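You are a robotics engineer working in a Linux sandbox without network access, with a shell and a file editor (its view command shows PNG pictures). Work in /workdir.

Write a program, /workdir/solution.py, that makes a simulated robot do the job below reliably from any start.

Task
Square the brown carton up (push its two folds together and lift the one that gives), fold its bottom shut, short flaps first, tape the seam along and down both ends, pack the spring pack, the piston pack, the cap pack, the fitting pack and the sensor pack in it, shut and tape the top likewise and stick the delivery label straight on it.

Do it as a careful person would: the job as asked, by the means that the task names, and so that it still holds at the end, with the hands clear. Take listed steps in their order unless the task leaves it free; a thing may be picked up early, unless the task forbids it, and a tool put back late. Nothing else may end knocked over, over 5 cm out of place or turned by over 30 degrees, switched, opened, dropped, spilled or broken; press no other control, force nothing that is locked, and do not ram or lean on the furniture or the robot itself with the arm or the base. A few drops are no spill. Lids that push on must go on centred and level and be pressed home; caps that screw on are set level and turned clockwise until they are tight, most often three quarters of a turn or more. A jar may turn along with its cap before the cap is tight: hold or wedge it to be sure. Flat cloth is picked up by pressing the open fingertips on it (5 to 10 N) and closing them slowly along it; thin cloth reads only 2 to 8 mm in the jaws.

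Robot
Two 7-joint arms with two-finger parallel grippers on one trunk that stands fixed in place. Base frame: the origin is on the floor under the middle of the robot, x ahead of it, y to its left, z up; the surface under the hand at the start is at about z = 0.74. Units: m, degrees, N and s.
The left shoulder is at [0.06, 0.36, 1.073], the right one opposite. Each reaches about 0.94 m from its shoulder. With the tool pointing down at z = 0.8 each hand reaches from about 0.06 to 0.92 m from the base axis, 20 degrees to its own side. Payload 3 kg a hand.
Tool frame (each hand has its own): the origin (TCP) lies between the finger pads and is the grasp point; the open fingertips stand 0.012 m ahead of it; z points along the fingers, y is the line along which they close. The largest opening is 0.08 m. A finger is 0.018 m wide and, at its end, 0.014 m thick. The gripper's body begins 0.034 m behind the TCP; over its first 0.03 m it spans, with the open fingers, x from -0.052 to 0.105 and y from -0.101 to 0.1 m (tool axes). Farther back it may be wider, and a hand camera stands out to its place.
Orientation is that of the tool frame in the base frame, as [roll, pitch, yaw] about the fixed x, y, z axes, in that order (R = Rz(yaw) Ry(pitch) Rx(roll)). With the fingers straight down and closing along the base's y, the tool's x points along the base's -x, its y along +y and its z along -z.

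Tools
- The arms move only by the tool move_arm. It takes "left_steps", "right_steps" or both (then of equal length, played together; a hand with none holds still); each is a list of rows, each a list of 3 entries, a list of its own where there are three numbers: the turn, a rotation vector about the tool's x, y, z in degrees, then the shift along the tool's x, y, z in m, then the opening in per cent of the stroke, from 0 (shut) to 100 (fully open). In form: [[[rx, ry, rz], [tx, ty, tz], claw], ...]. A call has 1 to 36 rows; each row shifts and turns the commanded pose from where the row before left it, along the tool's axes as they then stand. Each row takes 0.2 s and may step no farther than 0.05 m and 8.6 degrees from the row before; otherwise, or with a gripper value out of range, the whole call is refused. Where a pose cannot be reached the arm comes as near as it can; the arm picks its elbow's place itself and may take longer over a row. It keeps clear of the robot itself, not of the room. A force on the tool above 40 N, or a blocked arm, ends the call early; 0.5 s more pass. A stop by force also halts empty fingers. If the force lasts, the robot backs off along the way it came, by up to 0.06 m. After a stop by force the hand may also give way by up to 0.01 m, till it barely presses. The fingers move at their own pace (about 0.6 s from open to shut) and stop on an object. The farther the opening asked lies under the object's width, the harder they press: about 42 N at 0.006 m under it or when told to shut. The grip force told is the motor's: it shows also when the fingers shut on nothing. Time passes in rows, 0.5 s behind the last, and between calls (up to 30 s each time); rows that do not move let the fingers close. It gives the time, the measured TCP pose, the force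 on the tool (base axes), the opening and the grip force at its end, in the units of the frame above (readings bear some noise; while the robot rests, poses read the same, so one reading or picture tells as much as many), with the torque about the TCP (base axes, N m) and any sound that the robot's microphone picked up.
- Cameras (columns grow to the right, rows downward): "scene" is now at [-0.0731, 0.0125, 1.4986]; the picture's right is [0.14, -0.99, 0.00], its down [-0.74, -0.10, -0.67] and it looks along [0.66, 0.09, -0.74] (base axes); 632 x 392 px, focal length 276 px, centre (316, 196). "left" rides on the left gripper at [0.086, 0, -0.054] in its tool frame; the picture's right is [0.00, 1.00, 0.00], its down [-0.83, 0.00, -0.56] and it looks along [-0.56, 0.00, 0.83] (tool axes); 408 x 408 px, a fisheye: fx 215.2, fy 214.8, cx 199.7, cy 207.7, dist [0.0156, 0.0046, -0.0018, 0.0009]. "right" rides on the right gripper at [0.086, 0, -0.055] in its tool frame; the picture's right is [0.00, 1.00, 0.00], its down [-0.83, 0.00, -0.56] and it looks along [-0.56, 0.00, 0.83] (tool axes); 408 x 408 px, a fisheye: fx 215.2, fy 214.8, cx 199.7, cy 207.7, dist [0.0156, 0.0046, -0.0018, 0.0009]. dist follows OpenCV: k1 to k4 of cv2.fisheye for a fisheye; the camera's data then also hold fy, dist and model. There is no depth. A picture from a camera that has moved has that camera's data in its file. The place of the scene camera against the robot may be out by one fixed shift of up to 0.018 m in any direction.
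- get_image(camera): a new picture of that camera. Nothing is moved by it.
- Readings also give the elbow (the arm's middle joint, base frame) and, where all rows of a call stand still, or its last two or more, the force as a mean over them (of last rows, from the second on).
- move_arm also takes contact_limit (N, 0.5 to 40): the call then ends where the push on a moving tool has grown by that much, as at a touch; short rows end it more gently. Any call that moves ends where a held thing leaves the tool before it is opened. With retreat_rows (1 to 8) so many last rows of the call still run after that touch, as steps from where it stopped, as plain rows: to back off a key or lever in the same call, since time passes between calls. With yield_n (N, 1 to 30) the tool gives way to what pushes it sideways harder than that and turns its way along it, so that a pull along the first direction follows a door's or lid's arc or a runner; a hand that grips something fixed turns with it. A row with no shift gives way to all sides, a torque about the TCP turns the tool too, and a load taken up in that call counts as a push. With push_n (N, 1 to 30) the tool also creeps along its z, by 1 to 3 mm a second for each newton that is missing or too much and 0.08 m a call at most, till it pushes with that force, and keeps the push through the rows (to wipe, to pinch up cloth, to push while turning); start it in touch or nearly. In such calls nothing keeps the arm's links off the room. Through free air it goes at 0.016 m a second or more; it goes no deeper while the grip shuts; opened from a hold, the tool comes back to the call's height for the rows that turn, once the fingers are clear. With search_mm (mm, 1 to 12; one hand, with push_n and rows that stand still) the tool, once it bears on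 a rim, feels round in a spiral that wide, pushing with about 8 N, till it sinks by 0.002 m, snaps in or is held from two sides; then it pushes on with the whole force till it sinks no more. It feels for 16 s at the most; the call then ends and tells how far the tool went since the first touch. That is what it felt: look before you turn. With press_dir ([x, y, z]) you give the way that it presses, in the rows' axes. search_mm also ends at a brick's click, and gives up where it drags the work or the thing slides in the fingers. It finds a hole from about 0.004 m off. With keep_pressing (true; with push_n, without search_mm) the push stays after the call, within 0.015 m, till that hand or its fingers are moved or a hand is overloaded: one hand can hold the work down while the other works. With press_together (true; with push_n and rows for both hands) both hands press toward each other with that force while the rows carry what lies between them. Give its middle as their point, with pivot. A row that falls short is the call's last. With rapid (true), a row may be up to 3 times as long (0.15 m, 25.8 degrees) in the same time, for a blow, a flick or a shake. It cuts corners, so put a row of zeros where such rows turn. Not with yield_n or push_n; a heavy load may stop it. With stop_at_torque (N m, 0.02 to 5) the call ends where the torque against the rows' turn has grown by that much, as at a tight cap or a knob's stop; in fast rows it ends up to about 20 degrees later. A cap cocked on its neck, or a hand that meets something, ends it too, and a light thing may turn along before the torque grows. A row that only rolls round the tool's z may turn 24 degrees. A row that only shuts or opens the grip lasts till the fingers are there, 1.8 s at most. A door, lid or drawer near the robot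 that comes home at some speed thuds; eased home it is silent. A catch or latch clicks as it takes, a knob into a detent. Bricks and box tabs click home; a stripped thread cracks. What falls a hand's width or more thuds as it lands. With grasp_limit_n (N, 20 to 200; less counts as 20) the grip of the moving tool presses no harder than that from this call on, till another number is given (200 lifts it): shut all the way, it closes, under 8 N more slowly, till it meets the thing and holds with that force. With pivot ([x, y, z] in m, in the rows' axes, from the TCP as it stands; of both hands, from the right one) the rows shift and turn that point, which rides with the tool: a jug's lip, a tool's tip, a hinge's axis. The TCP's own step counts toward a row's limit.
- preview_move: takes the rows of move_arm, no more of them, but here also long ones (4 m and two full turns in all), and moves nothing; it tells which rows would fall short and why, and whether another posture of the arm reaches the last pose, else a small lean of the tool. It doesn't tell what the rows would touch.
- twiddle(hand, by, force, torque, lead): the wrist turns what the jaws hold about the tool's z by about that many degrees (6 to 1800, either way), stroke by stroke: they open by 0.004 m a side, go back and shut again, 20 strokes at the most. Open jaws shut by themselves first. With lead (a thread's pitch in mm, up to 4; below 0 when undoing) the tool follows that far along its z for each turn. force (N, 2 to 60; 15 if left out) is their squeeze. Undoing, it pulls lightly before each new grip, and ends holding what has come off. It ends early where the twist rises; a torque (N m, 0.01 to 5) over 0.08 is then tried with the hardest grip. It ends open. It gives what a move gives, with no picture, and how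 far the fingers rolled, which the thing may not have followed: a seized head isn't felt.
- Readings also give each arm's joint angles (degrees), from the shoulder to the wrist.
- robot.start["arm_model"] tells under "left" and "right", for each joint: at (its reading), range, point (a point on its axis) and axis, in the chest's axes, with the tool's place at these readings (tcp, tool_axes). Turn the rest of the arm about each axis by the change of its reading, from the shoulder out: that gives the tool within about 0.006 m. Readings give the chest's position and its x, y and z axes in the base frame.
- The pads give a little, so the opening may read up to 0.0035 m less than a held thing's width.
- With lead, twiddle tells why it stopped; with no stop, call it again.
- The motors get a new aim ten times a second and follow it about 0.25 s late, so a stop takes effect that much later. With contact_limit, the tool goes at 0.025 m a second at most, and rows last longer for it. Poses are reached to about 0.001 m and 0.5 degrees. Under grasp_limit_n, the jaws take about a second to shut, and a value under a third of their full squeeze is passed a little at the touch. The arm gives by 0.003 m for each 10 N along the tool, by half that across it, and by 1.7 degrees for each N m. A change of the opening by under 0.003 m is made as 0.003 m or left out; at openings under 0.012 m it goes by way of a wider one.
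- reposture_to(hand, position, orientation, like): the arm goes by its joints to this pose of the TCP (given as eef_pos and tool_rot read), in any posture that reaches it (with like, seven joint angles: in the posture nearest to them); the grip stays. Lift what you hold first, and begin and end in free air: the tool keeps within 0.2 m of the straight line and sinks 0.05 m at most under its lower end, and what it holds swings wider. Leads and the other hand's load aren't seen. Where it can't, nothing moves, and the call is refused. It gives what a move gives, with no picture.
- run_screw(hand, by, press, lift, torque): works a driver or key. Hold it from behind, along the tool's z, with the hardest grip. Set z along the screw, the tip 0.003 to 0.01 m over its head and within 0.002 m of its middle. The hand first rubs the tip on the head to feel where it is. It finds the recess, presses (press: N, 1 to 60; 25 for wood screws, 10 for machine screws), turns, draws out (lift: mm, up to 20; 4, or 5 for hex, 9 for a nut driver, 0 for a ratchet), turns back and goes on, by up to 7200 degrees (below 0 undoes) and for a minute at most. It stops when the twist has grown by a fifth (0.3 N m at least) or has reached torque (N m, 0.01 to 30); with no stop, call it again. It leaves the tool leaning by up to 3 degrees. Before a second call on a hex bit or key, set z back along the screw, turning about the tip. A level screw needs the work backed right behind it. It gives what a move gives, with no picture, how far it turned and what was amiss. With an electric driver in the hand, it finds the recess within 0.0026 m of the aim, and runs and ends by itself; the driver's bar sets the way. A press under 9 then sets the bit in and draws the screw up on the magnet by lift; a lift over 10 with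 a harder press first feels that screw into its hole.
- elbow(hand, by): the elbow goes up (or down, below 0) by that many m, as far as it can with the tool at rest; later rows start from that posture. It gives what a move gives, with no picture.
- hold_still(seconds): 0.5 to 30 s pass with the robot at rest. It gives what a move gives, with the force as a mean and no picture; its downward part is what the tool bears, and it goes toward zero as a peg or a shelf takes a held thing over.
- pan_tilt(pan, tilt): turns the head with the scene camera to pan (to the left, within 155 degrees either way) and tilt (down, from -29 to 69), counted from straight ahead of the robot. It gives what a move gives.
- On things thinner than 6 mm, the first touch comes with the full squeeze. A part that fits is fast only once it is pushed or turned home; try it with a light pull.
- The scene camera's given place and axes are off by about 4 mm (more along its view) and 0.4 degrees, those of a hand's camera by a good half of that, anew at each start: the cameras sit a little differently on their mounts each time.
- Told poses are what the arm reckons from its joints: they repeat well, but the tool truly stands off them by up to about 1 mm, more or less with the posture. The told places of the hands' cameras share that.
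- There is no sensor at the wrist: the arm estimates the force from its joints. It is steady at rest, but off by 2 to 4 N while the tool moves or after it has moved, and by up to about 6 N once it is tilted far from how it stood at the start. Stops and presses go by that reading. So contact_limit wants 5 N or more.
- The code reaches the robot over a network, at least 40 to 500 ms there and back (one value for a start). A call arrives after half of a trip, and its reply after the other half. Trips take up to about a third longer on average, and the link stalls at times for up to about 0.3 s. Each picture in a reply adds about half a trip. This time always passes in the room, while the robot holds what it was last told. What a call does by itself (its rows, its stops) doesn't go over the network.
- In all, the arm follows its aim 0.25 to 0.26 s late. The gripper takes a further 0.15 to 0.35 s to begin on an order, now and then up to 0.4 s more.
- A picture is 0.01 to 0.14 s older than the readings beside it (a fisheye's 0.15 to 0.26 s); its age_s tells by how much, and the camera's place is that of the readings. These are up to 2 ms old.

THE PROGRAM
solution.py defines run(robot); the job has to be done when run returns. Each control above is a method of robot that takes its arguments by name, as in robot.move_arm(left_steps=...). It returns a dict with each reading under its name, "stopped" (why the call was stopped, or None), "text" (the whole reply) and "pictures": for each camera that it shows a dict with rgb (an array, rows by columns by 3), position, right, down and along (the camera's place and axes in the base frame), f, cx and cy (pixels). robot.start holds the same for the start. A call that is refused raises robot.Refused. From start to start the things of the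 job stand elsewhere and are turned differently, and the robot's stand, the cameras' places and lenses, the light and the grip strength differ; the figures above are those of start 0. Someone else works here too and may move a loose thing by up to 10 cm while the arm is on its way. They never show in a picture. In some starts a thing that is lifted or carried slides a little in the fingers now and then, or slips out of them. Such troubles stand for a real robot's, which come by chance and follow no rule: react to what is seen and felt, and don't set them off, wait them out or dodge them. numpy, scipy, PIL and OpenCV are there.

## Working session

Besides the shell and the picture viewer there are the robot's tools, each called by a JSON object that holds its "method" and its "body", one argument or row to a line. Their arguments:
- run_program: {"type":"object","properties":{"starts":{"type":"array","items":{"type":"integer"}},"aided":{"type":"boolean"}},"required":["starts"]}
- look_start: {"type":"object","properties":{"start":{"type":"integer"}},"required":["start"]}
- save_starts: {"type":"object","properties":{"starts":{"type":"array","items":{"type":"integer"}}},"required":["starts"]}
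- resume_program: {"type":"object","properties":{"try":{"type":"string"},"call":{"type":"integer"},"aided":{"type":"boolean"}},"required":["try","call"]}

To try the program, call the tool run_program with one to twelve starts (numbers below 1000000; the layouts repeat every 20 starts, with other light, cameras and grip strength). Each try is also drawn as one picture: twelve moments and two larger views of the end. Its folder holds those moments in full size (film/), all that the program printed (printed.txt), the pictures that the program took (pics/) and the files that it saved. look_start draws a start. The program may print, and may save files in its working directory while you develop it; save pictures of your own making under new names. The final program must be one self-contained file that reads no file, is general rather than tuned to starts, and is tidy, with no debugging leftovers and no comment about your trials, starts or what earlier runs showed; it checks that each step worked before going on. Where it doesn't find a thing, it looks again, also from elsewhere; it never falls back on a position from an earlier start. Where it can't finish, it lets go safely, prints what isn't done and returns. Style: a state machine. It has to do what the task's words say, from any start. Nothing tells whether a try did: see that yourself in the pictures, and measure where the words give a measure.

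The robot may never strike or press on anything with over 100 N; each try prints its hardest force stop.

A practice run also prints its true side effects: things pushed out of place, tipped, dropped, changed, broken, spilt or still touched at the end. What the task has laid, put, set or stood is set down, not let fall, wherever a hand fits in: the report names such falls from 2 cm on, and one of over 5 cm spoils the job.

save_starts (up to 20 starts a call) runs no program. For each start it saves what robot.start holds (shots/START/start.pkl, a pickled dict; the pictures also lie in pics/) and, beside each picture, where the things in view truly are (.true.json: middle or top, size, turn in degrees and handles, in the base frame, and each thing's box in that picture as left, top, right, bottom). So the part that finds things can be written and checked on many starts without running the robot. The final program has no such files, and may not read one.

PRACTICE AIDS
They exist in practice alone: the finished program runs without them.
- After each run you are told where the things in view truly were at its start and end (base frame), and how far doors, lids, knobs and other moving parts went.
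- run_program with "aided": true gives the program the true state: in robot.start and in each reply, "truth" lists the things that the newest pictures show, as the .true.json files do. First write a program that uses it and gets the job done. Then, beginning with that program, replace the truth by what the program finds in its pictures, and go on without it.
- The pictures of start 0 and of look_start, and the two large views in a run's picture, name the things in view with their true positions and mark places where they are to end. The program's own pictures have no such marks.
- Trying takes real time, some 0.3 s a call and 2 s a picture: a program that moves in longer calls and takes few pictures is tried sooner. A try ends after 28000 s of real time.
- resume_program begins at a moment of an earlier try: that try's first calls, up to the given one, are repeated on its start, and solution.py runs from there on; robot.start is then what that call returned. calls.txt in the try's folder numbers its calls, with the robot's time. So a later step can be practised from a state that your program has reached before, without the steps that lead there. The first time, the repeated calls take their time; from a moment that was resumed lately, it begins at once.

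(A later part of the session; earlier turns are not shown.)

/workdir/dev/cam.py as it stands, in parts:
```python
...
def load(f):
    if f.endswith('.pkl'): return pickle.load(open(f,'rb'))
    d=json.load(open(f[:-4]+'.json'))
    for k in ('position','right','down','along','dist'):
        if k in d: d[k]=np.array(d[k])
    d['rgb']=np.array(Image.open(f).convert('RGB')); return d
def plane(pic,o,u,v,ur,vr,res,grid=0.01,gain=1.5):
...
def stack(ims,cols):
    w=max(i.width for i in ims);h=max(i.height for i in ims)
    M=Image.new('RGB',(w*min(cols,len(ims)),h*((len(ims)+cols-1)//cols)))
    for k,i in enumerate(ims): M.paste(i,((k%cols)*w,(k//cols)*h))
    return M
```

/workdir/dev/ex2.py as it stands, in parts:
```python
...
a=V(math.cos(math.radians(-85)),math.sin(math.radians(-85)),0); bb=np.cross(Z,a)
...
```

```bash
cd /workdir && ls && ls dev runs && cat dev/base0.py
```

```text
dev
last
pics
runs
shots
solution.py
start0
v
dev:
base0.py
cam.py
ex1.py
ex2.py
ex3.py
mont.py

runs:
002_start1
003_start0
004_start13
005_start13
006_start13
007_start13
008_start13
009_start13
010_start13
011_start13
import math, pickle
import numpy as np
import cv2
from scipy.spatial.transform import Rotation as Rot, Slerp

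def V(*a): return np.array(a, float)
def unit(v): v=np.asarray(v,float); return v/np.linalg.norm(v)
def rot(axis, deg): return Rot.from_rotvec(unit(axis)*math.radians(deg)).as_matrix()
X,Y,Z=np.eye(3)
DOWN=np.diag([-1.,1,-1])
def frame(z, x):
    z=unit(z); x=unit(np.asarray(x,float)-z*np.dot(x,z)); return np.column_stack([x,np.cross(z,x),z])
CAM_AT=V(0.086,0,-0.054); CAM_TILT=rot(Y,-34.25)
def cam_pose(eye, target, xdir):
    Rc=frame(np.asarray(target)-eye, xdir)
    R=Rc@CAM_TILT.T
    return np.asarray(eye)-R@CAM_AT, R

class Bot:
    def __init__(s, robot):
        s.r=robot; s.last=robot.start; s.cmd={}
        for h in ('left','right'): s.cmd[h]=list(s.pose(h))+[s.last[h+'_opening']]
        s.n=0
    def pose(s,h):
        return np.array(s.last[h+'_eef_pos']), Rot.from_euler('xyz',s.last[h+'_tool_rot'],degrees=True).as_matrix()
    def force(s,h): return np.array(s.last[h+'_ft_force'])
    def show(s,tag=''):
        L=s.last
        print(tag,'t=%.1f'%L['time_s'],'stop=',L.get('stopped'))
        for h in ('left','right'):
            print('   ',h,L[h+'_eef_pos'],L[h+'_tool_rot'],'F',L[h+'_ft_force'],'T',L[h+'_torque'],'o',L[h+'_opening'],L[h+'_gripper_force'],L[h+'_joint angles'])
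    def go(s, left=None, right=None, step=0.04, turn=7., soft=False, **kw):
        # each: list of (p,R,opening)
        ways={h:w for h,w in (('left',left),('right',right)) if w is not None}
        ways={h:(w if isinstance(w,list) else [w]) for h,w in ways.items()}
        n=max(len(w) for w in ways.values())
        rows={h:[] for h in ways}
        cur={h:list(s.cmd[h]) for h in ways}
        for i in range(n):
            tgt={}
            k=1
            for h,w in ways.items():
                t=list(w[min(i,len(w)-1)])+[None]*2
                t=[cur[h][j] if t[j] is None else t[j] for j in range(3)]
                tgt[h]=t
                k=max(k,math.ceil(np.linalg.norm(t[0]-cur[h][0])/step),math.ceil(np.degrees(Rot.from_matrix(cur[h][1].T@t[1]).magnitude())/turn))
            for h in ways:
                p,R,o=cur[h]; rv=Rot.from_matrix(R.T@tgt[h][1]).as_rotvec()/k; d=(tgt[h][0]-p)/k
                for j in range(k):
                    rows[h].append([np.degrees(rv).tolist(),(R.T@d).tolist(),float(np.clip(tgt[h][2]/0.08*100,0,100))])
                    R=R@Rot.from_rotvec(rv).as_matrix()
                cur[h]=tgt[h]
        N=len(next(iter(rows.values())))
        for a in range(0,N,36):
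            s.last=s.r.move_arm(**{h+'_steps':rows[h][a:a+36] for h in rows},**kw)
            if s.last['stopped']: break
        for h in ways:
            s.cmd[h]=cur[h]
            if s.last['stopped'] or kw.get('push_n') or kw.get('yield_n'): s.cmd[h]=list(s.pose(h))+[cur[h][2]]
        if s.last['stopped'] and not ('contact_limit' in kw or soft):
            s.show('STOP'); s.angles('STOP'); s.look('scene','sstop'); raise RuntimeError(s.last['stopped'])
        return s.last['stopped']
    def grip(s,h,o,**kw):
        s.cmd[h][2]=o
        for i in range(3):
            s.last=s.r.move_arm(**{h+'_steps':[[[0,0,0],[0,0,0],o/0.08*100]]*3},**kw)
            w=s.last[h+'_opening']
            if abs(w-o)<0.002 or s.last[h+'_gripper_force']>12: break
        print('grip',h,i,w,s.last[h+'_gripper_force'])
        return w
    def pic(s,cam,name=None):
        r=s.r.get_image(camera=cam)
        p=r['pictures'][cam]
        if name:
            pickle.dump(dict(p,truth=r.get('truth')),open(name+'.pkl','wb'))
        return p
    def truth(s,name):
        for t in s.last.get('truth') or []:
            if t['name']==name: return t
    def angles(s,tag=''):
        out=[]
        for t in s.last.get('truth') or []:
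            if 'now' in t and (abs(t['now'])<0.5 or t['name'].endswith('back wall')): pass
            elif 'now' in t: out.append('%s=%g'%(t['name'][13:].replace(' flap','').replace('bottom','B').replace('top','T').replace(' ','_'),t['now']))
            elif t['name']=='brown carton': out.append('C=%s yaw %g tilt %g'%(t['centre'],t['yaw'],t['tilt']))
        print(tag,'t=%.1f'%s.last['time_s'],(s.last.get('stopped') or '')[:60],'FL',s.last['left_ft_force'],'FR',s.last['right_ft_force'],' '.join(sorted(out)))
    def wait(s,t): s.last=s.r.hold_still(seconds=t)
    def look(s,cam,name=None):
        r=s.r.get_image(camera=cam); s.last=dict(s.last,truth=r.get('truth'))
        p=r['pictures'][cam]
        if name: pickle.dump(dict(p,truth=r.get('truth')),open(name+'.pkl','wb'))
        return p
def tip(p,R,o=None): return (np.asarray(p)-0.012*R[:,2],R,o)
import builtins,time
_log=open('log.txt','w')
def print(*a):
    builtins.print(*a,file=_log); _log.flush()
```

```bash
cd /workdir && cat dev/ex2.py dev/ex3.py dev/cam.py dev/mont.py; cat shots/0/pics/*scene*.true.json | head -c 6000
```

```text
def yawR(deg): return rot(Z,deg)@DOWN
def move_pack(b,p,yaw,w,q,yaw2):
    R=yawR(yaw); p=V(*p,0.757); q=V(*q,0.758)
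    b.go(left=[(p+0.12*Z,R,0.08),(p+0.04*Z,R),(p+0.02*Z,R),(p,R)])
    b.grip('left',0,grasp_limit_n=25)
    R2=yawR(yaw2)
    b.go(left=[(p+0.09*Z,R),(q+0.09*Z,R2),(q+0.02*Z,R2),(q+0.01*Z,R2),(q,R2)])
    b.grip('left',0.08); b.go(left=(q+0.12*Z,R2))
a=V(math.cos(math.radians(-85)),math.sin(math.radians(-85)),0); bb=np.cross(Z,a)
RR=frame(-Z,-a)
def sd(t): return math.sin(math.radians(t))
def cd(t): return math.cos(math.radians(t))
def nest(c,t,da=0,dz=0,o=0.04):
    ph=np.interp(t,[10,50],[15,35])
    corner=c+a*(0.12+0.16*cd(t)+0.0035*sd(t))+Z*(0.007+0.16*sd(t))
    l1=o/cd(ph) if t<90-ph else o*cd(ph)+o*sd(ph)*cd(t)/sd(t)
    R=frame(-Z*cd(ph)-a*sd(ph),-bb)
    E1=corner-a*(l1+da)-dz*Z
    return (E1-R@V(0,o/2,0.012),R,o)
def left(c,t):
    e=c-a*(0.12+0.001+0.0035*sd(t)+max(0,0.043-0.055*cd(t)/max(sd(t),0.01)))+0.0015*Z
    return (e-RR@V(-0.009,0,0.012),RR,0.045)
def up(w,d): return (w[0]+d,)+tuple(w[1:])
RO=frame(-Z,a)
def nest(c,t,da=0,dz=0):
    # right hand upright, camera outward; dz = how far the fingertip is below the top face
    corner=c+a*(0.12+0.16*cd(t)+0.0035*sd(t))+Z*(0.007+0.16*sd(t))
    ex=max(0,-dz*cd(t)/sd(t)) if t>90 else 0
    return (corner+a*(ex-da)-dz*Z-RO@V(-0.009,0,0.012),RO,0.045)
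def flap_pt(h,e0,e1,phi,r,R,gap=0.0,o=0.0,half=0.009):
    d=e0*cd(phi)+e1*sd(phi); n=e0*sd(phi)-e1*cd(phi)
    hy=o/2+0.014
    pts=np.array([[sx*0.009,sy*hy,0.012] for sx in (-1,1) for sy in (-1,1)])@R.T
    return (h+r*d+n*(0.00175+gap-(pts@n).min())-d*((R[:,2]*0.012)@d),R,o)
def run(robot):
    b=Bot(robot); t0=time.time()
    c=V(0.562,-0.123,0.74)
    h=c+a*0.014+Z*0.165-bb*0.0505-a*0.04
    def R(phi): 
        e=np.interp(phi,[0,90,130],[60,15,0]); return frame(bb*cd(e)-Z*sd(e),Z)
    f=lambda phi,gap=0,r=0.055: flap_pt(h,-bb,-Z,phi,r,R(phi),gap)
    b.go(left=f(0,0.06)); b.go(left=f(0,0.01)); b.show(); b.look('scene')
    cur=0
    for tgt in (45,0,90,0,110,20,130,20):
        ts=np.linspace(cur,tgt,int(abs(tgt-cur)/9)+2)[1:]
        b.go(left=[f(t) for t in ts]); b.angles('flap %d'%tgt); cur=tgt
        if tgt<30: b.wait(3); b.angles('   wait')
    b.look('scene','s0')
    RL=frame(-Z,-a)
    top=lambda t,dz=0: tip(c+a*(0.16*cd(t)-0.06)+Z*(0.007+0.16*sd(t)-dz),RL,0.06)
    b.go(left=[up(f(0),0.08*Z),top(85,-0.08),top(85,-0.01)])
    b.go(left=top(85,0.01),step=0.003,contact_limit=5); b.show()
    dz=0.74+0.007+0.16*sd(85)-(b.pose('left')[0][2]-0.012)+0.003; print(dz)
    b.go(left=top(85,dz)); b.angles('press')
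    p=b.pose('right')[0]; b.go(right=[(p+0.03*a,None),(p+0.15*a+0.1*Z,None)]); b.angles('right off')
    for t0_,t1 in ((85,110),(110,130),(130,150),(150,160)):
        b.go(left=[top(t,dz*(1 if t<120 else 0.5)) for t in np.linspace(t0_,t1,6)[1:]]); b.angles('bend %d'%t1)
    b.look('scene','s1')
    for t0_,t1 in ((160,150),(150,130),(130,110),(110,90)):
        b.go(left=[top(t,-0.006) for t in np.linspace(t0_,t1,6)[1:]]); b.angles('back %d'%t1)
    b.look('scene','s2')
    b.go(left=top(90,-0.05)); b.angles('off'); b.wait(5); b.angles('wait')
    print('real',time.time()-t0)
import numpy as np, cv2, pickle, json
from PIL import Image, ImageDraw
def project(pic, P):
    P=np.asarray(P,float)-pic['position']
    x,y,z=P@pic['right'],P@pic['down'],P@pic['along']
    if 'dist' in pic:
        r=np.hypot(x,y)+1e-12; t=np.arctan2(r,z); k=pic['dist']; t2=t*t
        d=t*(1+t2*(k[0]+t2*(k[1]+t2*(k[2]+t2*k[3]))))/r
        return np.stack([pic['cx']+pic['f']*x*d,pic['cy']+pic['fy']*y*d],-1)
    z=np.maximum(z,1e-6)
    return np.stack([pic['cx']+pic['f']*x/z,pic['cy']+pic['f']*y/z],-1)
def ray(pic,uv):
    uv=np.asarray(uv,float)
    x=(uv[...,0]-pic['cx'])/pic['f']; y=(uv[...,1]-pic['cy'])/pic.get('fy',pic['f'])
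    if 'dist' in pic:
        d=np.hypot(x,y)+1e-12; t=d.copy(); k=pic['dist']
        for _ in range(8):
            t2=t*t; t=d/(1+t2*(k[0]+t2*(k[1]+t2*(k[2]+t2*k[3]))))
        s=np.sin(t)/d; x,y,z=x*s,y*s,np.cos(t)
    else: z=np.ones_like(x)
    v=x[...,None]*pic['right']+y[...,None]*pic['down']+z[...,None]*pic['along']
    return v/np.linalg.norm(v,axis=-1,keepdims=True)
def load(f):
    if f.endswith('.pkl'): return pickle.load(open(f,'rb'))
    d=json.load(open(f[:-4]+'.json'))
    for k in ('position','right','down','along','dist'):
        if k in d: d[k]=np.array(d[k])
    d['rgb']=np.array(Image.open(f).convert('RGB')); return d
def plane(pic,o,u,v,ur,vr,res,grid=0.01,gain=1.5):
    # image right = u, image up = v
    us=np.arange(ur[0],ur[1],res); vs=np.arange(vr[1],vr[0],-res)
    P=np.asarray(o)+us[None,:,None]*np.asarray(u)+vs[:,None,None]*np.asarray(v)
    m=project(pic,P).astype(np.float32)
    im=cv2.remap(pic['rgb'],m[...,0],m[...,1],cv2.INTER_CUBIC)
    im=Image.fromarray(np.clip(im*gain,0,255).astype(np.uint8)); d=ImageDraw.Draw(im,'RGBA')
    if grid:
        for i in range(int(np.ceil(ur[0]/grid)),int(ur[1]/grid)+1):
            x=(i*grid-ur[0])/res; d.line([x,0,x,im.height],fill=(0,255,255,110 if i%5==0 else 35))
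            if i%2==0: d.text((x+2,2),'%d'%round(i*grid*1000),fill=(255,255,0))
        for i in range(int(np.ceil(vr[0]/grid)),int(vr[1]/grid)+1):
            y=(vr[1]-i*grid)/res; d.line([0,y,im.width,y],fill=(0,255,255,110 if i%5==0 else 35))
            if i%2==0: d.text((2,y+2),'%d'%round(i*grid*1000),fill=(255,255,0))
    return im
def stack(ims,cols):
    w=max(i.width for i in ims);h=max(i.height for i in ims)
    M=Image.new('RGB',(w*min(cols,len(ims)),h*((len(ims)+cols-1)//cols)))
    for k,i in enumerate(ims): M.paste(i,((k%cols)*w,(k//cols)*h))
    return M
import sys,pickle,numpy as np
from PIL import Image,ImageDraw
def load(f):
    if f.endswith('.pkl'): return Image.fromarray(pickle.load(open(f,'rb'))['rgb'])
    return Image.open(f).convert('RGB')
out,scale,cols=sys.argv[1],float(sys.argv[2]),int(sys.argv[3])
fs=sys.argv[4:]
ims=[load(f) for f in fs]
ims=[i.resize((int(i.width*scale),int(i.height*scale)),Image.LANCZOS) for i in ims]
w=max(i.width for i in ims);h=max(i.height for i in ims)
M=Image.new('RGB',(w*min(cols,len(ims)),h*((len(ims)+cols-1)//cols)))
for k,i in enumerate(ims):
    ImageDraw.Draw(i).text((4,4),fs[k].split('/')[-1],fill=(255,255,0))
    M.paste(i,((k%cols)*w,(k//cols)*h))
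M.save(out)
{"time_s": 0.0, "things": [{"name": "brown carton", "centre": [0.575, -0.09, 0.742], "size": [0.24, 0.101, 0.004], "yaw": -90.0, "tilt": 0, "foot_top_z": [0.74, 0.743]}, {"name": "spring pack", "centre": [0.46, 0.203, 0.756], "size": [0.06, 0.045, 0.032], "yaw": -167.0, "tilt": 0, "foot_top_z": [0.74, 0.772], "box": [272, 210, 287, 231]}, {"name": "brown carton inside", "top": [0.53, -0.09, 0.823], "size": [0.228, 0.148], "yaw": -90.0}, {"name": "piston pack", "centre": [0.478, 0.272, 0.755], "size": [0.07, 0.05, 0.03], "yaw": -2.0, "tilt": 0, "foot_top_z": [0.74, 0.77], "box": [250, 203, 271, 226]}, {"name": "cap pack", "centre": [0.558, 0.215, 0.761], "size": [0.09, 0.046, 0.042], "yaw": -88.0, "tilt": 0, "foot_top_z": [0.74, 0.782], "box": [268, 188, 296, 207]}, {"name": "fitting pack", "centre": [0.587, 0.091, 0.755], "size": [0.055, 0.042, 0.03], "yaw": -95.0, "tilt": 0, "foot_top_z": [0.74, 0.77], "box": [309, 188, 327, 205]}, {"name": "sensor pack", "centre": [0.688, 0.087, 0.758], "size": [0.05, 0.04, 0.036], "yaw": -177.0, "tilt": 0, "foot_top_z": [0.74, 0.776], "box": [317, 169, 328, 185]}, {"name": "delivery label", "centre": [0.665, 0.215, 0.815], "size": [0.076, 0.114, 0.0], "yaw": -90.0, "tilt": 0, "foot_top_z": [0.814, 0.816], "box": [274, 155, 301, 178]}, {"name": "brown carton back wall", "centre": [0.575, -0.25, 0.751], "moves": "turns", "axis": [-1.0, 0.0, 0.0], "pivot": [0.575, -0.37, 0.749], "now": 178.0, "shut_open": [90.0, 0.0], "box": [379, 196, 453, 227]}, {"name": "brown carton back bottom flap", "centre": [0.484, -0.25, 0.751], "handles": [[0.451, -0.289, 0.751]], "moves": "turns", "axis": [0.0, -1.0, 0.0], "pivot": [0.524, -0.25, 0.751], "now": 0.0, "shut_open": [90.0, 0.0], "box": [381, 218, 457, 247]}, {"name": "brown carton front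 bottom flap", "centre": [0.484, -0.09, 0.742], "handles": [[0.451, -0.051, 0.742]], "moves": "turns", "axis": [0.0, 1.0, 0.0], "pivot": [0.524, -0.09, 0.742], "now": 0.0, "shut_open": [90.0, 0.0], "box": [331, 219, 404, 243]}, {"name": "label feeder", "centre": [0.691, 0.215, 0.777], "size": [0.12, 0.118, 0.075], "yaw": -90.0, "tilt": 0, "foot_top_z": [0.74, 0.815], "box": [270, 151, 308, 186]}, {"name": "brown carton back top flap", "centre": [0.666, -0.25, 0.751], "handles": [[0.699, -0.25, 0.751]], "moves": "turns", "axis": [0.0, 1.0, 0.0], "pivot": [0.626, -0.25, 0.751], "now": 0.0, "shut_open": [90.0, 0.0], "box": [380, 180, 447, 203]}, {"name": "brown carton left bottom flap", "centre": [0.488, -0.05, 0.748], "handles": [[0.455, -0.076, 0.749]], "moves": "turns", "axis": [0.0, -1.0, 0.03], "pivot": [0.528, -0.05, 0.748], "now": 0.0, "shut_open": [90.0, 0.0], "box": [331, 212, 379, 237]}, {"name": "brown carton left wall", "centre": [0.575, -0.05, 0.748], "moves": "turns", "axis": [-1.0, 0.0, 0.0], "pivot": [0.575, -0.13, 0.749], "now": 2.0, "shut_open": [90.0, 0.0], "box": [333, 193, 380, 217]}, {"name": "brown carton front top flap", "centre": [0.666, -0.09, 0.742], "handles": [[0.699, -0.09, 0.742]], "moves": "turns", "axis": [0.0, -1.0, 0.0], "pivot": [0.626, -0.09, 0.742], "now": 0.0, "shut_open": [90.0, 0.0]}]}
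```

View /workdir/start0/pics/000_scene.png

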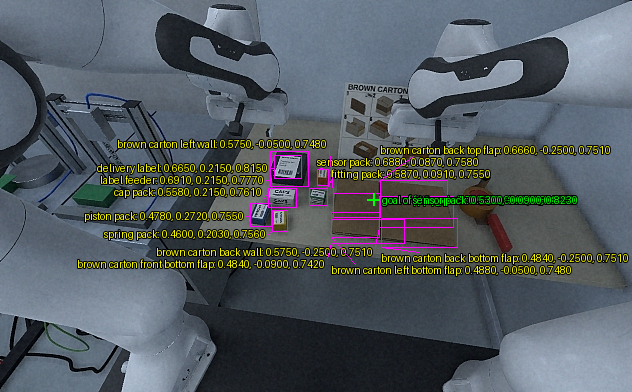

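```bash
cd /workdir && ls v runs/003_start0 runs/011_start13 runs/010_start13 && cat runs/011_start13/log.txt && cat runs/010_start13/log.txt | cut -c1-260 && cat dev/ex1.py
```

```text
runs/003_start0:
calls.txt
film
film.png
gun0.pkl
gun1.pkl
gun2.pkl
gun3.pkl
gun4.pkl
gun5.pkl
lab0.pkl
lab1.pkl
leaf0.pkl
leaf1.pkl
leaf2.pkl
leaf3.pkl
leaf4.pkl
pics
printed.txt
solution.py

runs/010_start13:
calls.txt
film
film.png
log.txt
pics
printed.txt
s1.pkl
s2.pkl
solution.py

runs/011_start13:
calls.txt
film
film.png
log.txt
pics
printed.txt
s0.pkl
s1.pkl
s2.pkl
solution.py

v:
a.png
all0.png
all1.png
b.png
c.png
s0_left.png
s0_right.png
s0_scene.png
 t=53.2 stop= None
    left [0.4559, -0.0739, 0.9282] [177.1, -26.9, 16.6] F [0.9, -0.2, -0.2] T [0.11, 0.17, -0.1] o 0.0 16.8 [7.4, 20.7, 45.6, 123.6, -60.8, 44.4, -68.3]
    right [0.5745, -0.2692, 0.8972] [-179.8, 0.1, -85.0] F [0.6, -2.3, 7.3] T [-0.11, 0.23, 0.15] o 0.0451 0.5 [-7.4, 11.8, 17.2, 132.9, -5.8, 35.8, -80.9]
flap 45 t=55.2  FL [-1.5, 1.4, 15.4] FR [-1.8, -4.5, 7.5] C=[0.563, -0.123, 0.742] yaw -85 tilt 0 back_B=48.1 front_B=0.7 left_wall=84.6 right_B=-2.4 right_wall=84.6
flap 0 t=57.1  FL [1.3, 0.6, -0.1] FR [-1.4, -4.2, 5.6] C=[0.564, -0.122, 0.742] yaw -85 tilt 0 back_B=22.2 front_B=0.7 left_wall=84.6 right_B=-1.5 right_wall=84.6
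   wait t=60.8  FL [2.0, 0.0, 0.1] FR [-2.0, -3.4, 6.9] C=[0.564, -0.122, 0.742] yaw -85 tilt 0 back_B=22.2 front_B=0.7 left_wall=84.6 right_B=-1.5 right_wall=84.6
flap 90 t=63.6  FL [-5.8, 3.5, 11.1] FR [4.7, -4.8, 4.5] C=[0.578, -0.12, 0.742] yaw -91 tilt 0 back_B=72.2 front_B=0.8 left_B=1.4 left_wall=84.6 right_B=-8 right_wall=84.6
flap 0 t=66.4  FL [1.7, 0.2, -0.2] FR [0.8, -1.6, 0.0] C=[0.575, -0.099, 0.742] yaw -90 tilt 0 back_B=35.1 front_B=0.8 left_B=1.4 left_wall=77.5 right_B=-5.6 right_wall=77.5
   wait t=70.0  FL [1.7, 0.1, -0.2] FR [0.7, -1.2, 0.0] C=[0.575, -0.098, 0.742] yaw -90 tilt 0 back_B=35 front_B=0.8 left_B=1.4 left_wall=77.3 right_B=-5.7 right_wall=77.3
flap 110 t=73.2  FL [-2.9, 1.6, 6.4] FR [0.6, 0.4, 0.1] C=[0.624, -0.057, 0.747] yaw -96 tilt 3 back_B=49.4 front_B=1.2 left_B=1.4 left_wall=60.4 right_B=-26.2 right_wall=60.4
flap 20 t=76.1  FL [0.3, 1.3, 0.0] FR [0.5, -0.5, 0.0] C=[0.627, -0.059, 0.743] yaw -95 tilt 1 back_B=33 front_B=1.1 left_B=1.4 left_wall=61.8 right_B=-14 right_wall=61.8
   wait t=79.7  FL [0.2, 1.2, -0.1] FR [0.5, -0.8, -0.1] C=[0.627, -0.059, 0.743] yaw -95 tilt 1 back_B=32.9 front_B=1.1 left_B=1.4 left_wall=61.7 right_B=-14 right_wall=61.7
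flap 130 t=82.9  FL [1.4, 1.3, -0.6] FR [1.0, 0.2, 0.1] C=[0.662, -0.052, 0.743] yaw -96 tilt 2 back_B=32.9 front_B=1.1 left_B=1.4 left_wall=60.7 right_B=-14.5 right_wall=60.7
flap 20 t=86.1  FL [0.1, 0.8, -0.4] FR [2.1, 0.4, -0.2] C=[0.662, -0.052, 0.743] yaw -96 tilt 2 back_B=32.9 front_B=1.1 left_B=1.4 left_wall=60.7 right_B=-14.5 right_wall=60.7
   wait t=89.8  FL [0.0, 0.3, -0.4] FR [1.8, 0.4, -0.2] C=[0.662, -0.052, 0.743] yaw -96 tilt 2 back_B=32.9 front_B=1.1 left_B=1.4 left_wall=60.7 right_B=-14.5 right_wall=60.7
 t=93.3 stop= None
    left [0.4681, -0.0697, 0.9625] [177.0, -28.7, 16.8] F [2.0, 0.4, -0.3] T [0.18, 0.09, -0.05] o 0.0602 0.0 [9.4, 15.6, 42.8, 123.3, -55.6, 44.4, -73.1]
    right [0.574, -0.2687, 0.8941] [-179.6, 0.0, -85.0] F [1.3, 0.2, -0.2] T [-0.2, 0.17, 0.06] o 0.0451 0.1 [-7.3, 12.0, 17.1, 133.2, -6.2, 35.0, -80.5]
-0.04110884830532069
press t=94.2  FL [0.2, 0.3, -0.9] FR [1.0, -0.2, 0.1] C=[0.662, -0.052, 0.743] yaw -96 tilt 2 back_B=32.9 front_B=1.1 left_B=1.4 left_wall=60.7 right_B=-14.5
right off t=95.8  FL [1.7, -0.1, -1.2] FR [1.2, 0.2, -0.5] C=[0.662, -0.052, 0.743] yaw -96 tilt 2 back_B=32.9 front_B=1.1 left_B=1.4 left_wall=60.7 right_B=-14.5
bend 110 t=97.4  FL [1.7, -1.8, 0.0] FR [1.1, -0.5, -0.1] C=[0.662, -0.052, 0.743] yaw -96 tilt 2 back_B=32.9 front_B=1.1 left_B=1.4 left_wall=60.7 right_B=-14.5
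bend 130 t=99.0  FL [1.2, 0.6, 0.0] FR [1.1, -0.4, -0.2] C=[0.662, -0.052, 0.743] yaw -96 tilt 2 back_B=32.9 front_B=1.1 left_B=1.4 left_wall=60.7 right_B=-14.5
bend 150 t=100.6  FL [0.9, 0.5, 0.0] FR [0.9, -0.4, -0.6] C=[0.662, -0.052, 0.743] yaw -96 tilt 2 back_B=32.9 front_B=1.1 left_B=1.4 left_wall=60.7 right_B=-14.5
bend 160 t=102.2  FL [1.9, 0.8, 1.2] FR [0.4, -0.5, 0.0] C=[0.662, -0.052, 0.743] yaw -96 tilt 2 back_B=32.9 front_B=1.1 front_T=1.6 left_B=1.4 left_wall=60.7
back 150 t=104.1  FL [1.7, 0.8, 0.3] FR [0.2, -0.3, -0.7] C=[0.662, -0.052, 0.743] yaw -96 tilt 2 back_B=32.9 front_B=1.1 front_T=1.6 left_B=1.4 left_wall=60.7
back 130 t=105.7  FL [0.7, 0.7, 0.9] FR [0.8, -0.2, 0.5] C=[0.662, -0.052, 0.743] yaw -96 tilt 2 back_B=32.9 front_B=1.1 left_B=1.4 left_wall=60.7 right_B=-14.5
back 110 t=107.3  FL [0.2, 0.3, -0.3] FR [1.0, -0.3, 0.6] C=[0.662, -0.052, 0.743] yaw -96 tilt 2 back_B=32.9 front_B=1.1 left_B=1.4 left_wall=60.7 right_B=-14.5
back 90 t=108.9  FL [1.6, 1.6, 0.1] FR [1.0, -0.2, 0.4] C=[0.662, -0.052, 0.743] yaw -96 tilt 2 back_B=32.9 front_B=1.1 left_B=1.4 left_wall=60.7 right_B=-14.5
off t=110.3  FL [1.0, 0.3, 0.0] FR [1.9, -1.2, 2.0] C=[0.662, -0.052, 0.743] yaw -96 tilt 2 back_B=32.9 front_B=1.1 left_B=1.4 left_wall=60.7 right_B=-14.5
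wait t=115.9  FL [1.3, 0.5, 0.8] FR [2.3, -1.1, 1.5] C=[0.662, -0.052, 0.743] yaw -96 tilt 2 back_B=32.9 front_B=1.1 left_B=1.4 left_wall=60.7 right_B=-14.5
real 110.5219783782959
grip left 0 0.0499 22.4
grip left 0 0.0797 0.1
pressed t=18.6  FL [1.2, 1.6, -0.6] FR [-1.8, -3.1, 9.9] C=[0.537, -0.172, 0.742] yaw -85 tilt 0 left_wall=2
drag t=20.4  FL [1.4, 1.9, -0.6] FR [1.7, -6.2, 9.8] C=[0.562, -0.139, 0.742] yaw -84 tilt 0 left_wall=2
[ 0.562 -0.138  0.74 ]
down t=26.6  FL [0.3, 0.7, -0.2] FR [0.8, -1.3, 0.7] C=[0.562, -0.138, 0.742] yaw -84 tilt 0 left_wall=2
squeeze 2 0 t=27.4  FL [1.1, 1.1, -0.2] FR [1.0, -1.5, -0.2] C=[0.562, -0.138, 0.742] yaw -84 tilt 0 left_wall=2
squeeze 2 0.008 t=28.2  FL [-0.2, 8.4, 2.2] FR [2.3, -9.1, -0.8] C=[0.562, -0.133, 0.742] yaw -85 tilt 0 left_wall=2
squeeze 3 0.012 t=29.1  FL [0.1, 12.2, 2.7] FR [2.9, -12.9, 1.2] C=[0.562, -0.131, 0.743] yaw -85 tilt 0 left_wall=2
squeeze 4 0.015 t=29.9  FL [-1.3, 16.0, 4.5] FR [2.2, -17.5, 0.2] C=[0.562, -0.13, 0.743] yaw -85 tilt 1 left_wall=2.4
squeeze 5 0.016 t=30.7  FL [-1.6, 16.7, 4.5] FR [2.5, -17.0, 0.4] C=[0.562, -0.129, 0.742] yaw -85 tilt 0 left_wall=5.2
squeeze 6 0.016 t=31.5  FL [-1.7, 17.1, 4.4] FR [2.8, -16.7, -0.8] C=[0.562, -0.129, 0.742] yaw -85 tilt 0 left_wall=6.2
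squeeze 8 0.016 t=32.3  FL [-1.1, 16.7, 3.9] FR [1.7, -16.9, -2.0] C=[0.562, -0.129, 0.742] yaw -85 tilt 0 left_wall=8.4
squeeze 14 0.014 t=33.1  FL [-0.3, 15.3, 2.9] FR [0.3, -11.4, 1.0] C=[0.562, -0.13, 0.742] yaw -85 tilt 0 left_wall=14.3
lift 30 t=35.4  FL [1.8, 6.6, 1.1] FR [1.4, -6.7, 0.8] C=[0.562, -0.133, 0.742] yaw -84 tilt 0 left_wall=30.2
lift 50 t=38.0  FL [2.1, 3.7, 0.0] FR [0.7, -4.9, 0.1] C=[0.562, -0.135, 0.742] yaw -84 tilt 0 left_wall=48.9
lift 70 t=40.6  FL [-0.1, 7.0, 7.9] FR [0.7, -10.1, 5.7] C=[0.562, -0.124, 0.742] yaw -84 tilt 0 left_wall=63.6
lift 80 t=42.2  FL [-1.6, 10.2, 10.6] FR [0.0, -10.3, 8.5] C=[0.562, -0.124, 0.742] yaw -84 tilt 0 left_wall=74.2
lift 90 t=43.9  FL [-3.0, 13.4, 9.3] FR [-2.5, -9.5, 16.8] C=[0.562, -0.124, 0.742] yaw -84 tilt 0 left_wall=84.6
 t=43.9 stop= None
    left [0.5476, 0.042, 0.7582] [179.6, 2.0, 95.2] F [-3.0, 13.4, 9.3] T [-1.1, -0.07, -0.19] o 0.0448 0.1 [9.2, 39.7, 21.6, 117.6, -28.3, 26.2, -33.1]
    right [0.5746, -0.2707, 0.8968] [179.8, 0.2, -84.8] F [-2.5, -9.5, 16.8] T [0.08, 0.61, 0.35] o 0.0454 1.3 [-7.7, 12.0, 17.2, 132.6, -5.6, 36.2, -81.6]
seat t=45.1 stopped in row 2 (right hand): the force on the tool changed FL [-0.8, 4.0, 2.4] FR [2.7, -3.8, 3.7] C=[0.562, -0.123, 0.742] yaw -84 tilt 0 left_wall=83.9 right_wall=83.9
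 t=45.1 stop= stopped in row 2 (right hand): the force on the tool changed by as much as was asked; the commanded pose now lies on the row's line, as far along as the tool got
    left [0.548, 0.0432, 0.7585] [179.6, 2.5, 95.3] F [-0.8, 4.0, 2.4] T [-0.28, 0.2, -0.22] o 0.0448 0.1 [8.8, 39.6, 21.8, 117.9, -28.2, 25.6, -33.3]
    right [0.5749, -0.272, 0.8963] [179.5, 0.3, -84.7] F [2.7, -3.8, 3.7] T [-0.08, 0.33, 0.26] o 0.0448 0.1 [-7.8, 12.1, 17.2, 132.4, -5.3, 36.6, -82.0]
dz 0.022700000000000053
seated t=45.9  FL [-1.1, 5.3, 2.7] FR [0.3, -5.0, 6.9] C=[0.562, -0.123, 0.742] yaw -85 tilt 0 left_wall=84.7 right_wall=84.7
left off t=46.9  FL [2.0, 1.2, -0.7] FR [-0.7, -3.5, 8.1] C=[0.562, -0.123, 0.742] yaw -85 tilt 0 left_wall=85.1 right_wall=85.1
left away t=48.7  FL [1.9, -0.2, -0.4] FR [0.3, -2.5, 5.3] C=[0.562, -0.123, 0.742] yaw -85 tilt 0 left_wall=85 right_wall=85
real 94.56488680839539
def run(robot):
    b=Bot(robot)
    print(robot.start.get('truth'))
    b.go(right=cam_pose(V(0.66,-0.17,1.0),V(0.88,-0.17,0.89),-Z)); b.show()
    print(b.last['text']); print(b.last.keys(), b.last['pictures'].keys())
    b.pic('right','leaf0')
    for i,(y,z) in enumerate([(-0.07,0.96),(-0.27,0.96),(-0.27,0.88),(-0.07,0.88)]):
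        b.go(right=cam_pose(V(0.68,y,z+0.04),V(0.88,y,z-0.04),-Z)); b.show()
        b.pic('right','leaf%d'%(i+1))
    b.go(right=(V(0.6,-0.3,1.0),DOWN))
    g=V(0.62,-0.48,0.77)
    b.go(right=cam_pose(g+V(0,0,0.2),g,-X)); b.show(); b.pic('right','gun0')
    b.go(right=cam_pose(g+V(0.07,0,0.14),g+V(0.07,0,0),-X)); b.show(); b.pic('right','gun1')
    b.go(right=cam_pose(g+V(0.03,0.13,0.09),g+V(0.03,0,0),Y)); b.show(); b.pic('right','gun2')
    b.go(right=cam_pose(g+V(0.1,0.12,0.06),g+V(0.1,0,0),Y-Z)); b.show(); b.pic('right','gun3')
    b.go(right=cam_pose(g+V(-0.03,0.12,0.06),g+V(-0.03,0,0),Y-Z)); b.show(); b.pic('right','gun4')
    b.go(right=(V(0.6,-0.45,1.0),DOWN))
    b.go(right=cam_pose(g+V(0.07,-0.12,0.08),g+V(0.07,0,0),-Y-Z)); b.show(); b.pic('right','gun5')
    b.go(right=(V(0.6,-0.45,1.0),DOWN))
    l=V(0.665,0.215,0.81)
    b.go(left=cam_pose(l+V(-0.15,0,0.1),l,-X-Z)); b.show(); b.pic('left','lab0')
    b.go(left=(V(0.6,0.25,1.0),DOWN))
    b.go(left=cam_pose(l+V(-0.02,0.15,0.06),l,Y-Z)); b.show(); b.pic('left','lab1')
    b.go(left=(V(0.6,0.25,1.0),DOWN))
    print(b.last.get('truth'))
```

```bash
cd /workdir && python dev/mont.py v/a.png 1.4 3 runs/003_start0/leaf0.pkl runs/003_start0/gun0.pkl runs/003_start0/gun1.pkl runs/003_start0/gun2.pkl runs/003_start0/gun3.pkl runs/003_start0/gun5.pkl
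```

```text
(no output)
```

View /workdir/v/a.png

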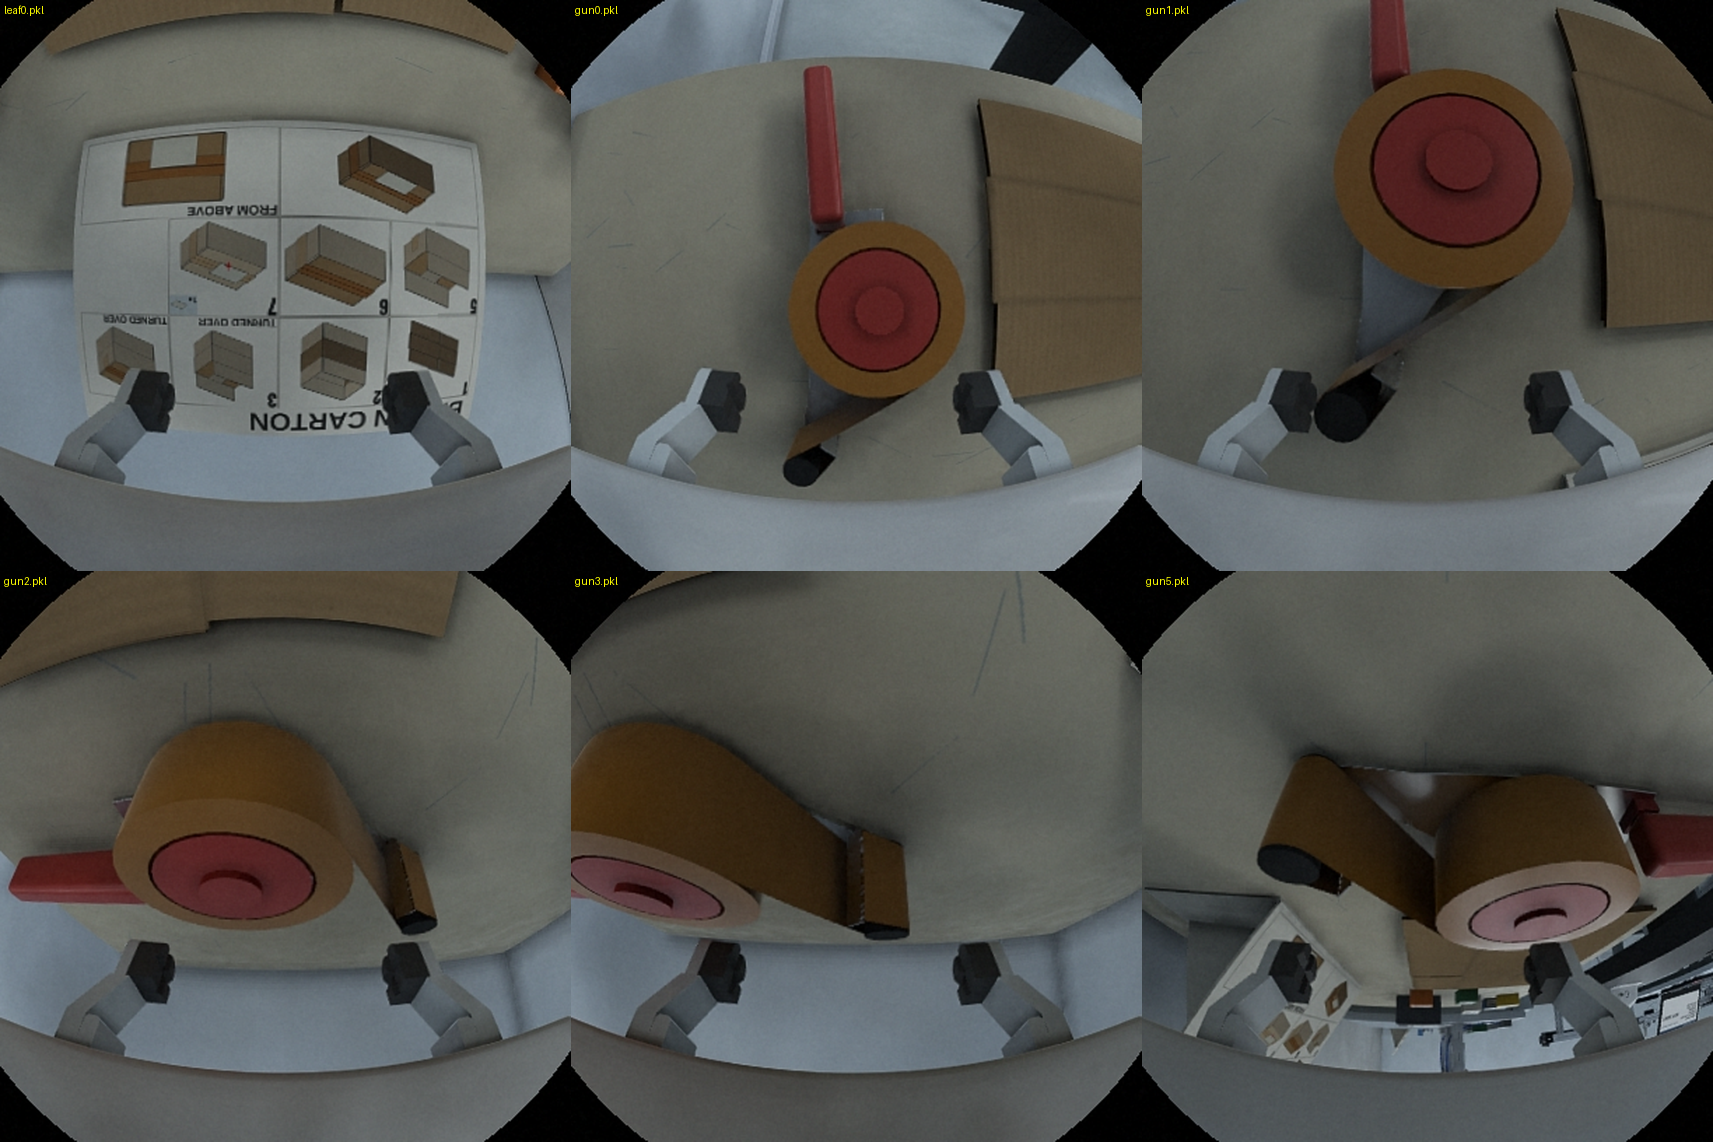

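```bash
cd /workdir && cat > /tmp/l.py <<'E'
import sys; sys.path.insert(0,'dev')
from cam import *
o=np.array([0.8125,-0.17,0.74]); v=np.array([0.0975,0,0.265]); v/=np.linalg.norm(v); u=np.array([0,-1,0.])
ims=[]
for f,ur,vr in (('leaf1',(-0.22,0.01),(0.08,0.27)),('leaf2',(-0.01,0.22),(0.08,0.27)),('leaf4',(-0.22,0.01),(0,0.19)),('leaf3',(-0.01,0.22),(0,0.19))):
    ims.append(plane(load('runs/003_start0/%s.pkl'%f),o,u,v,ur,vr,0.0003,grid=0,gain=1.7))
stack(ims,2).save('v/a.png')
E
python /tmp/l.py
```

```text
(no output)
```

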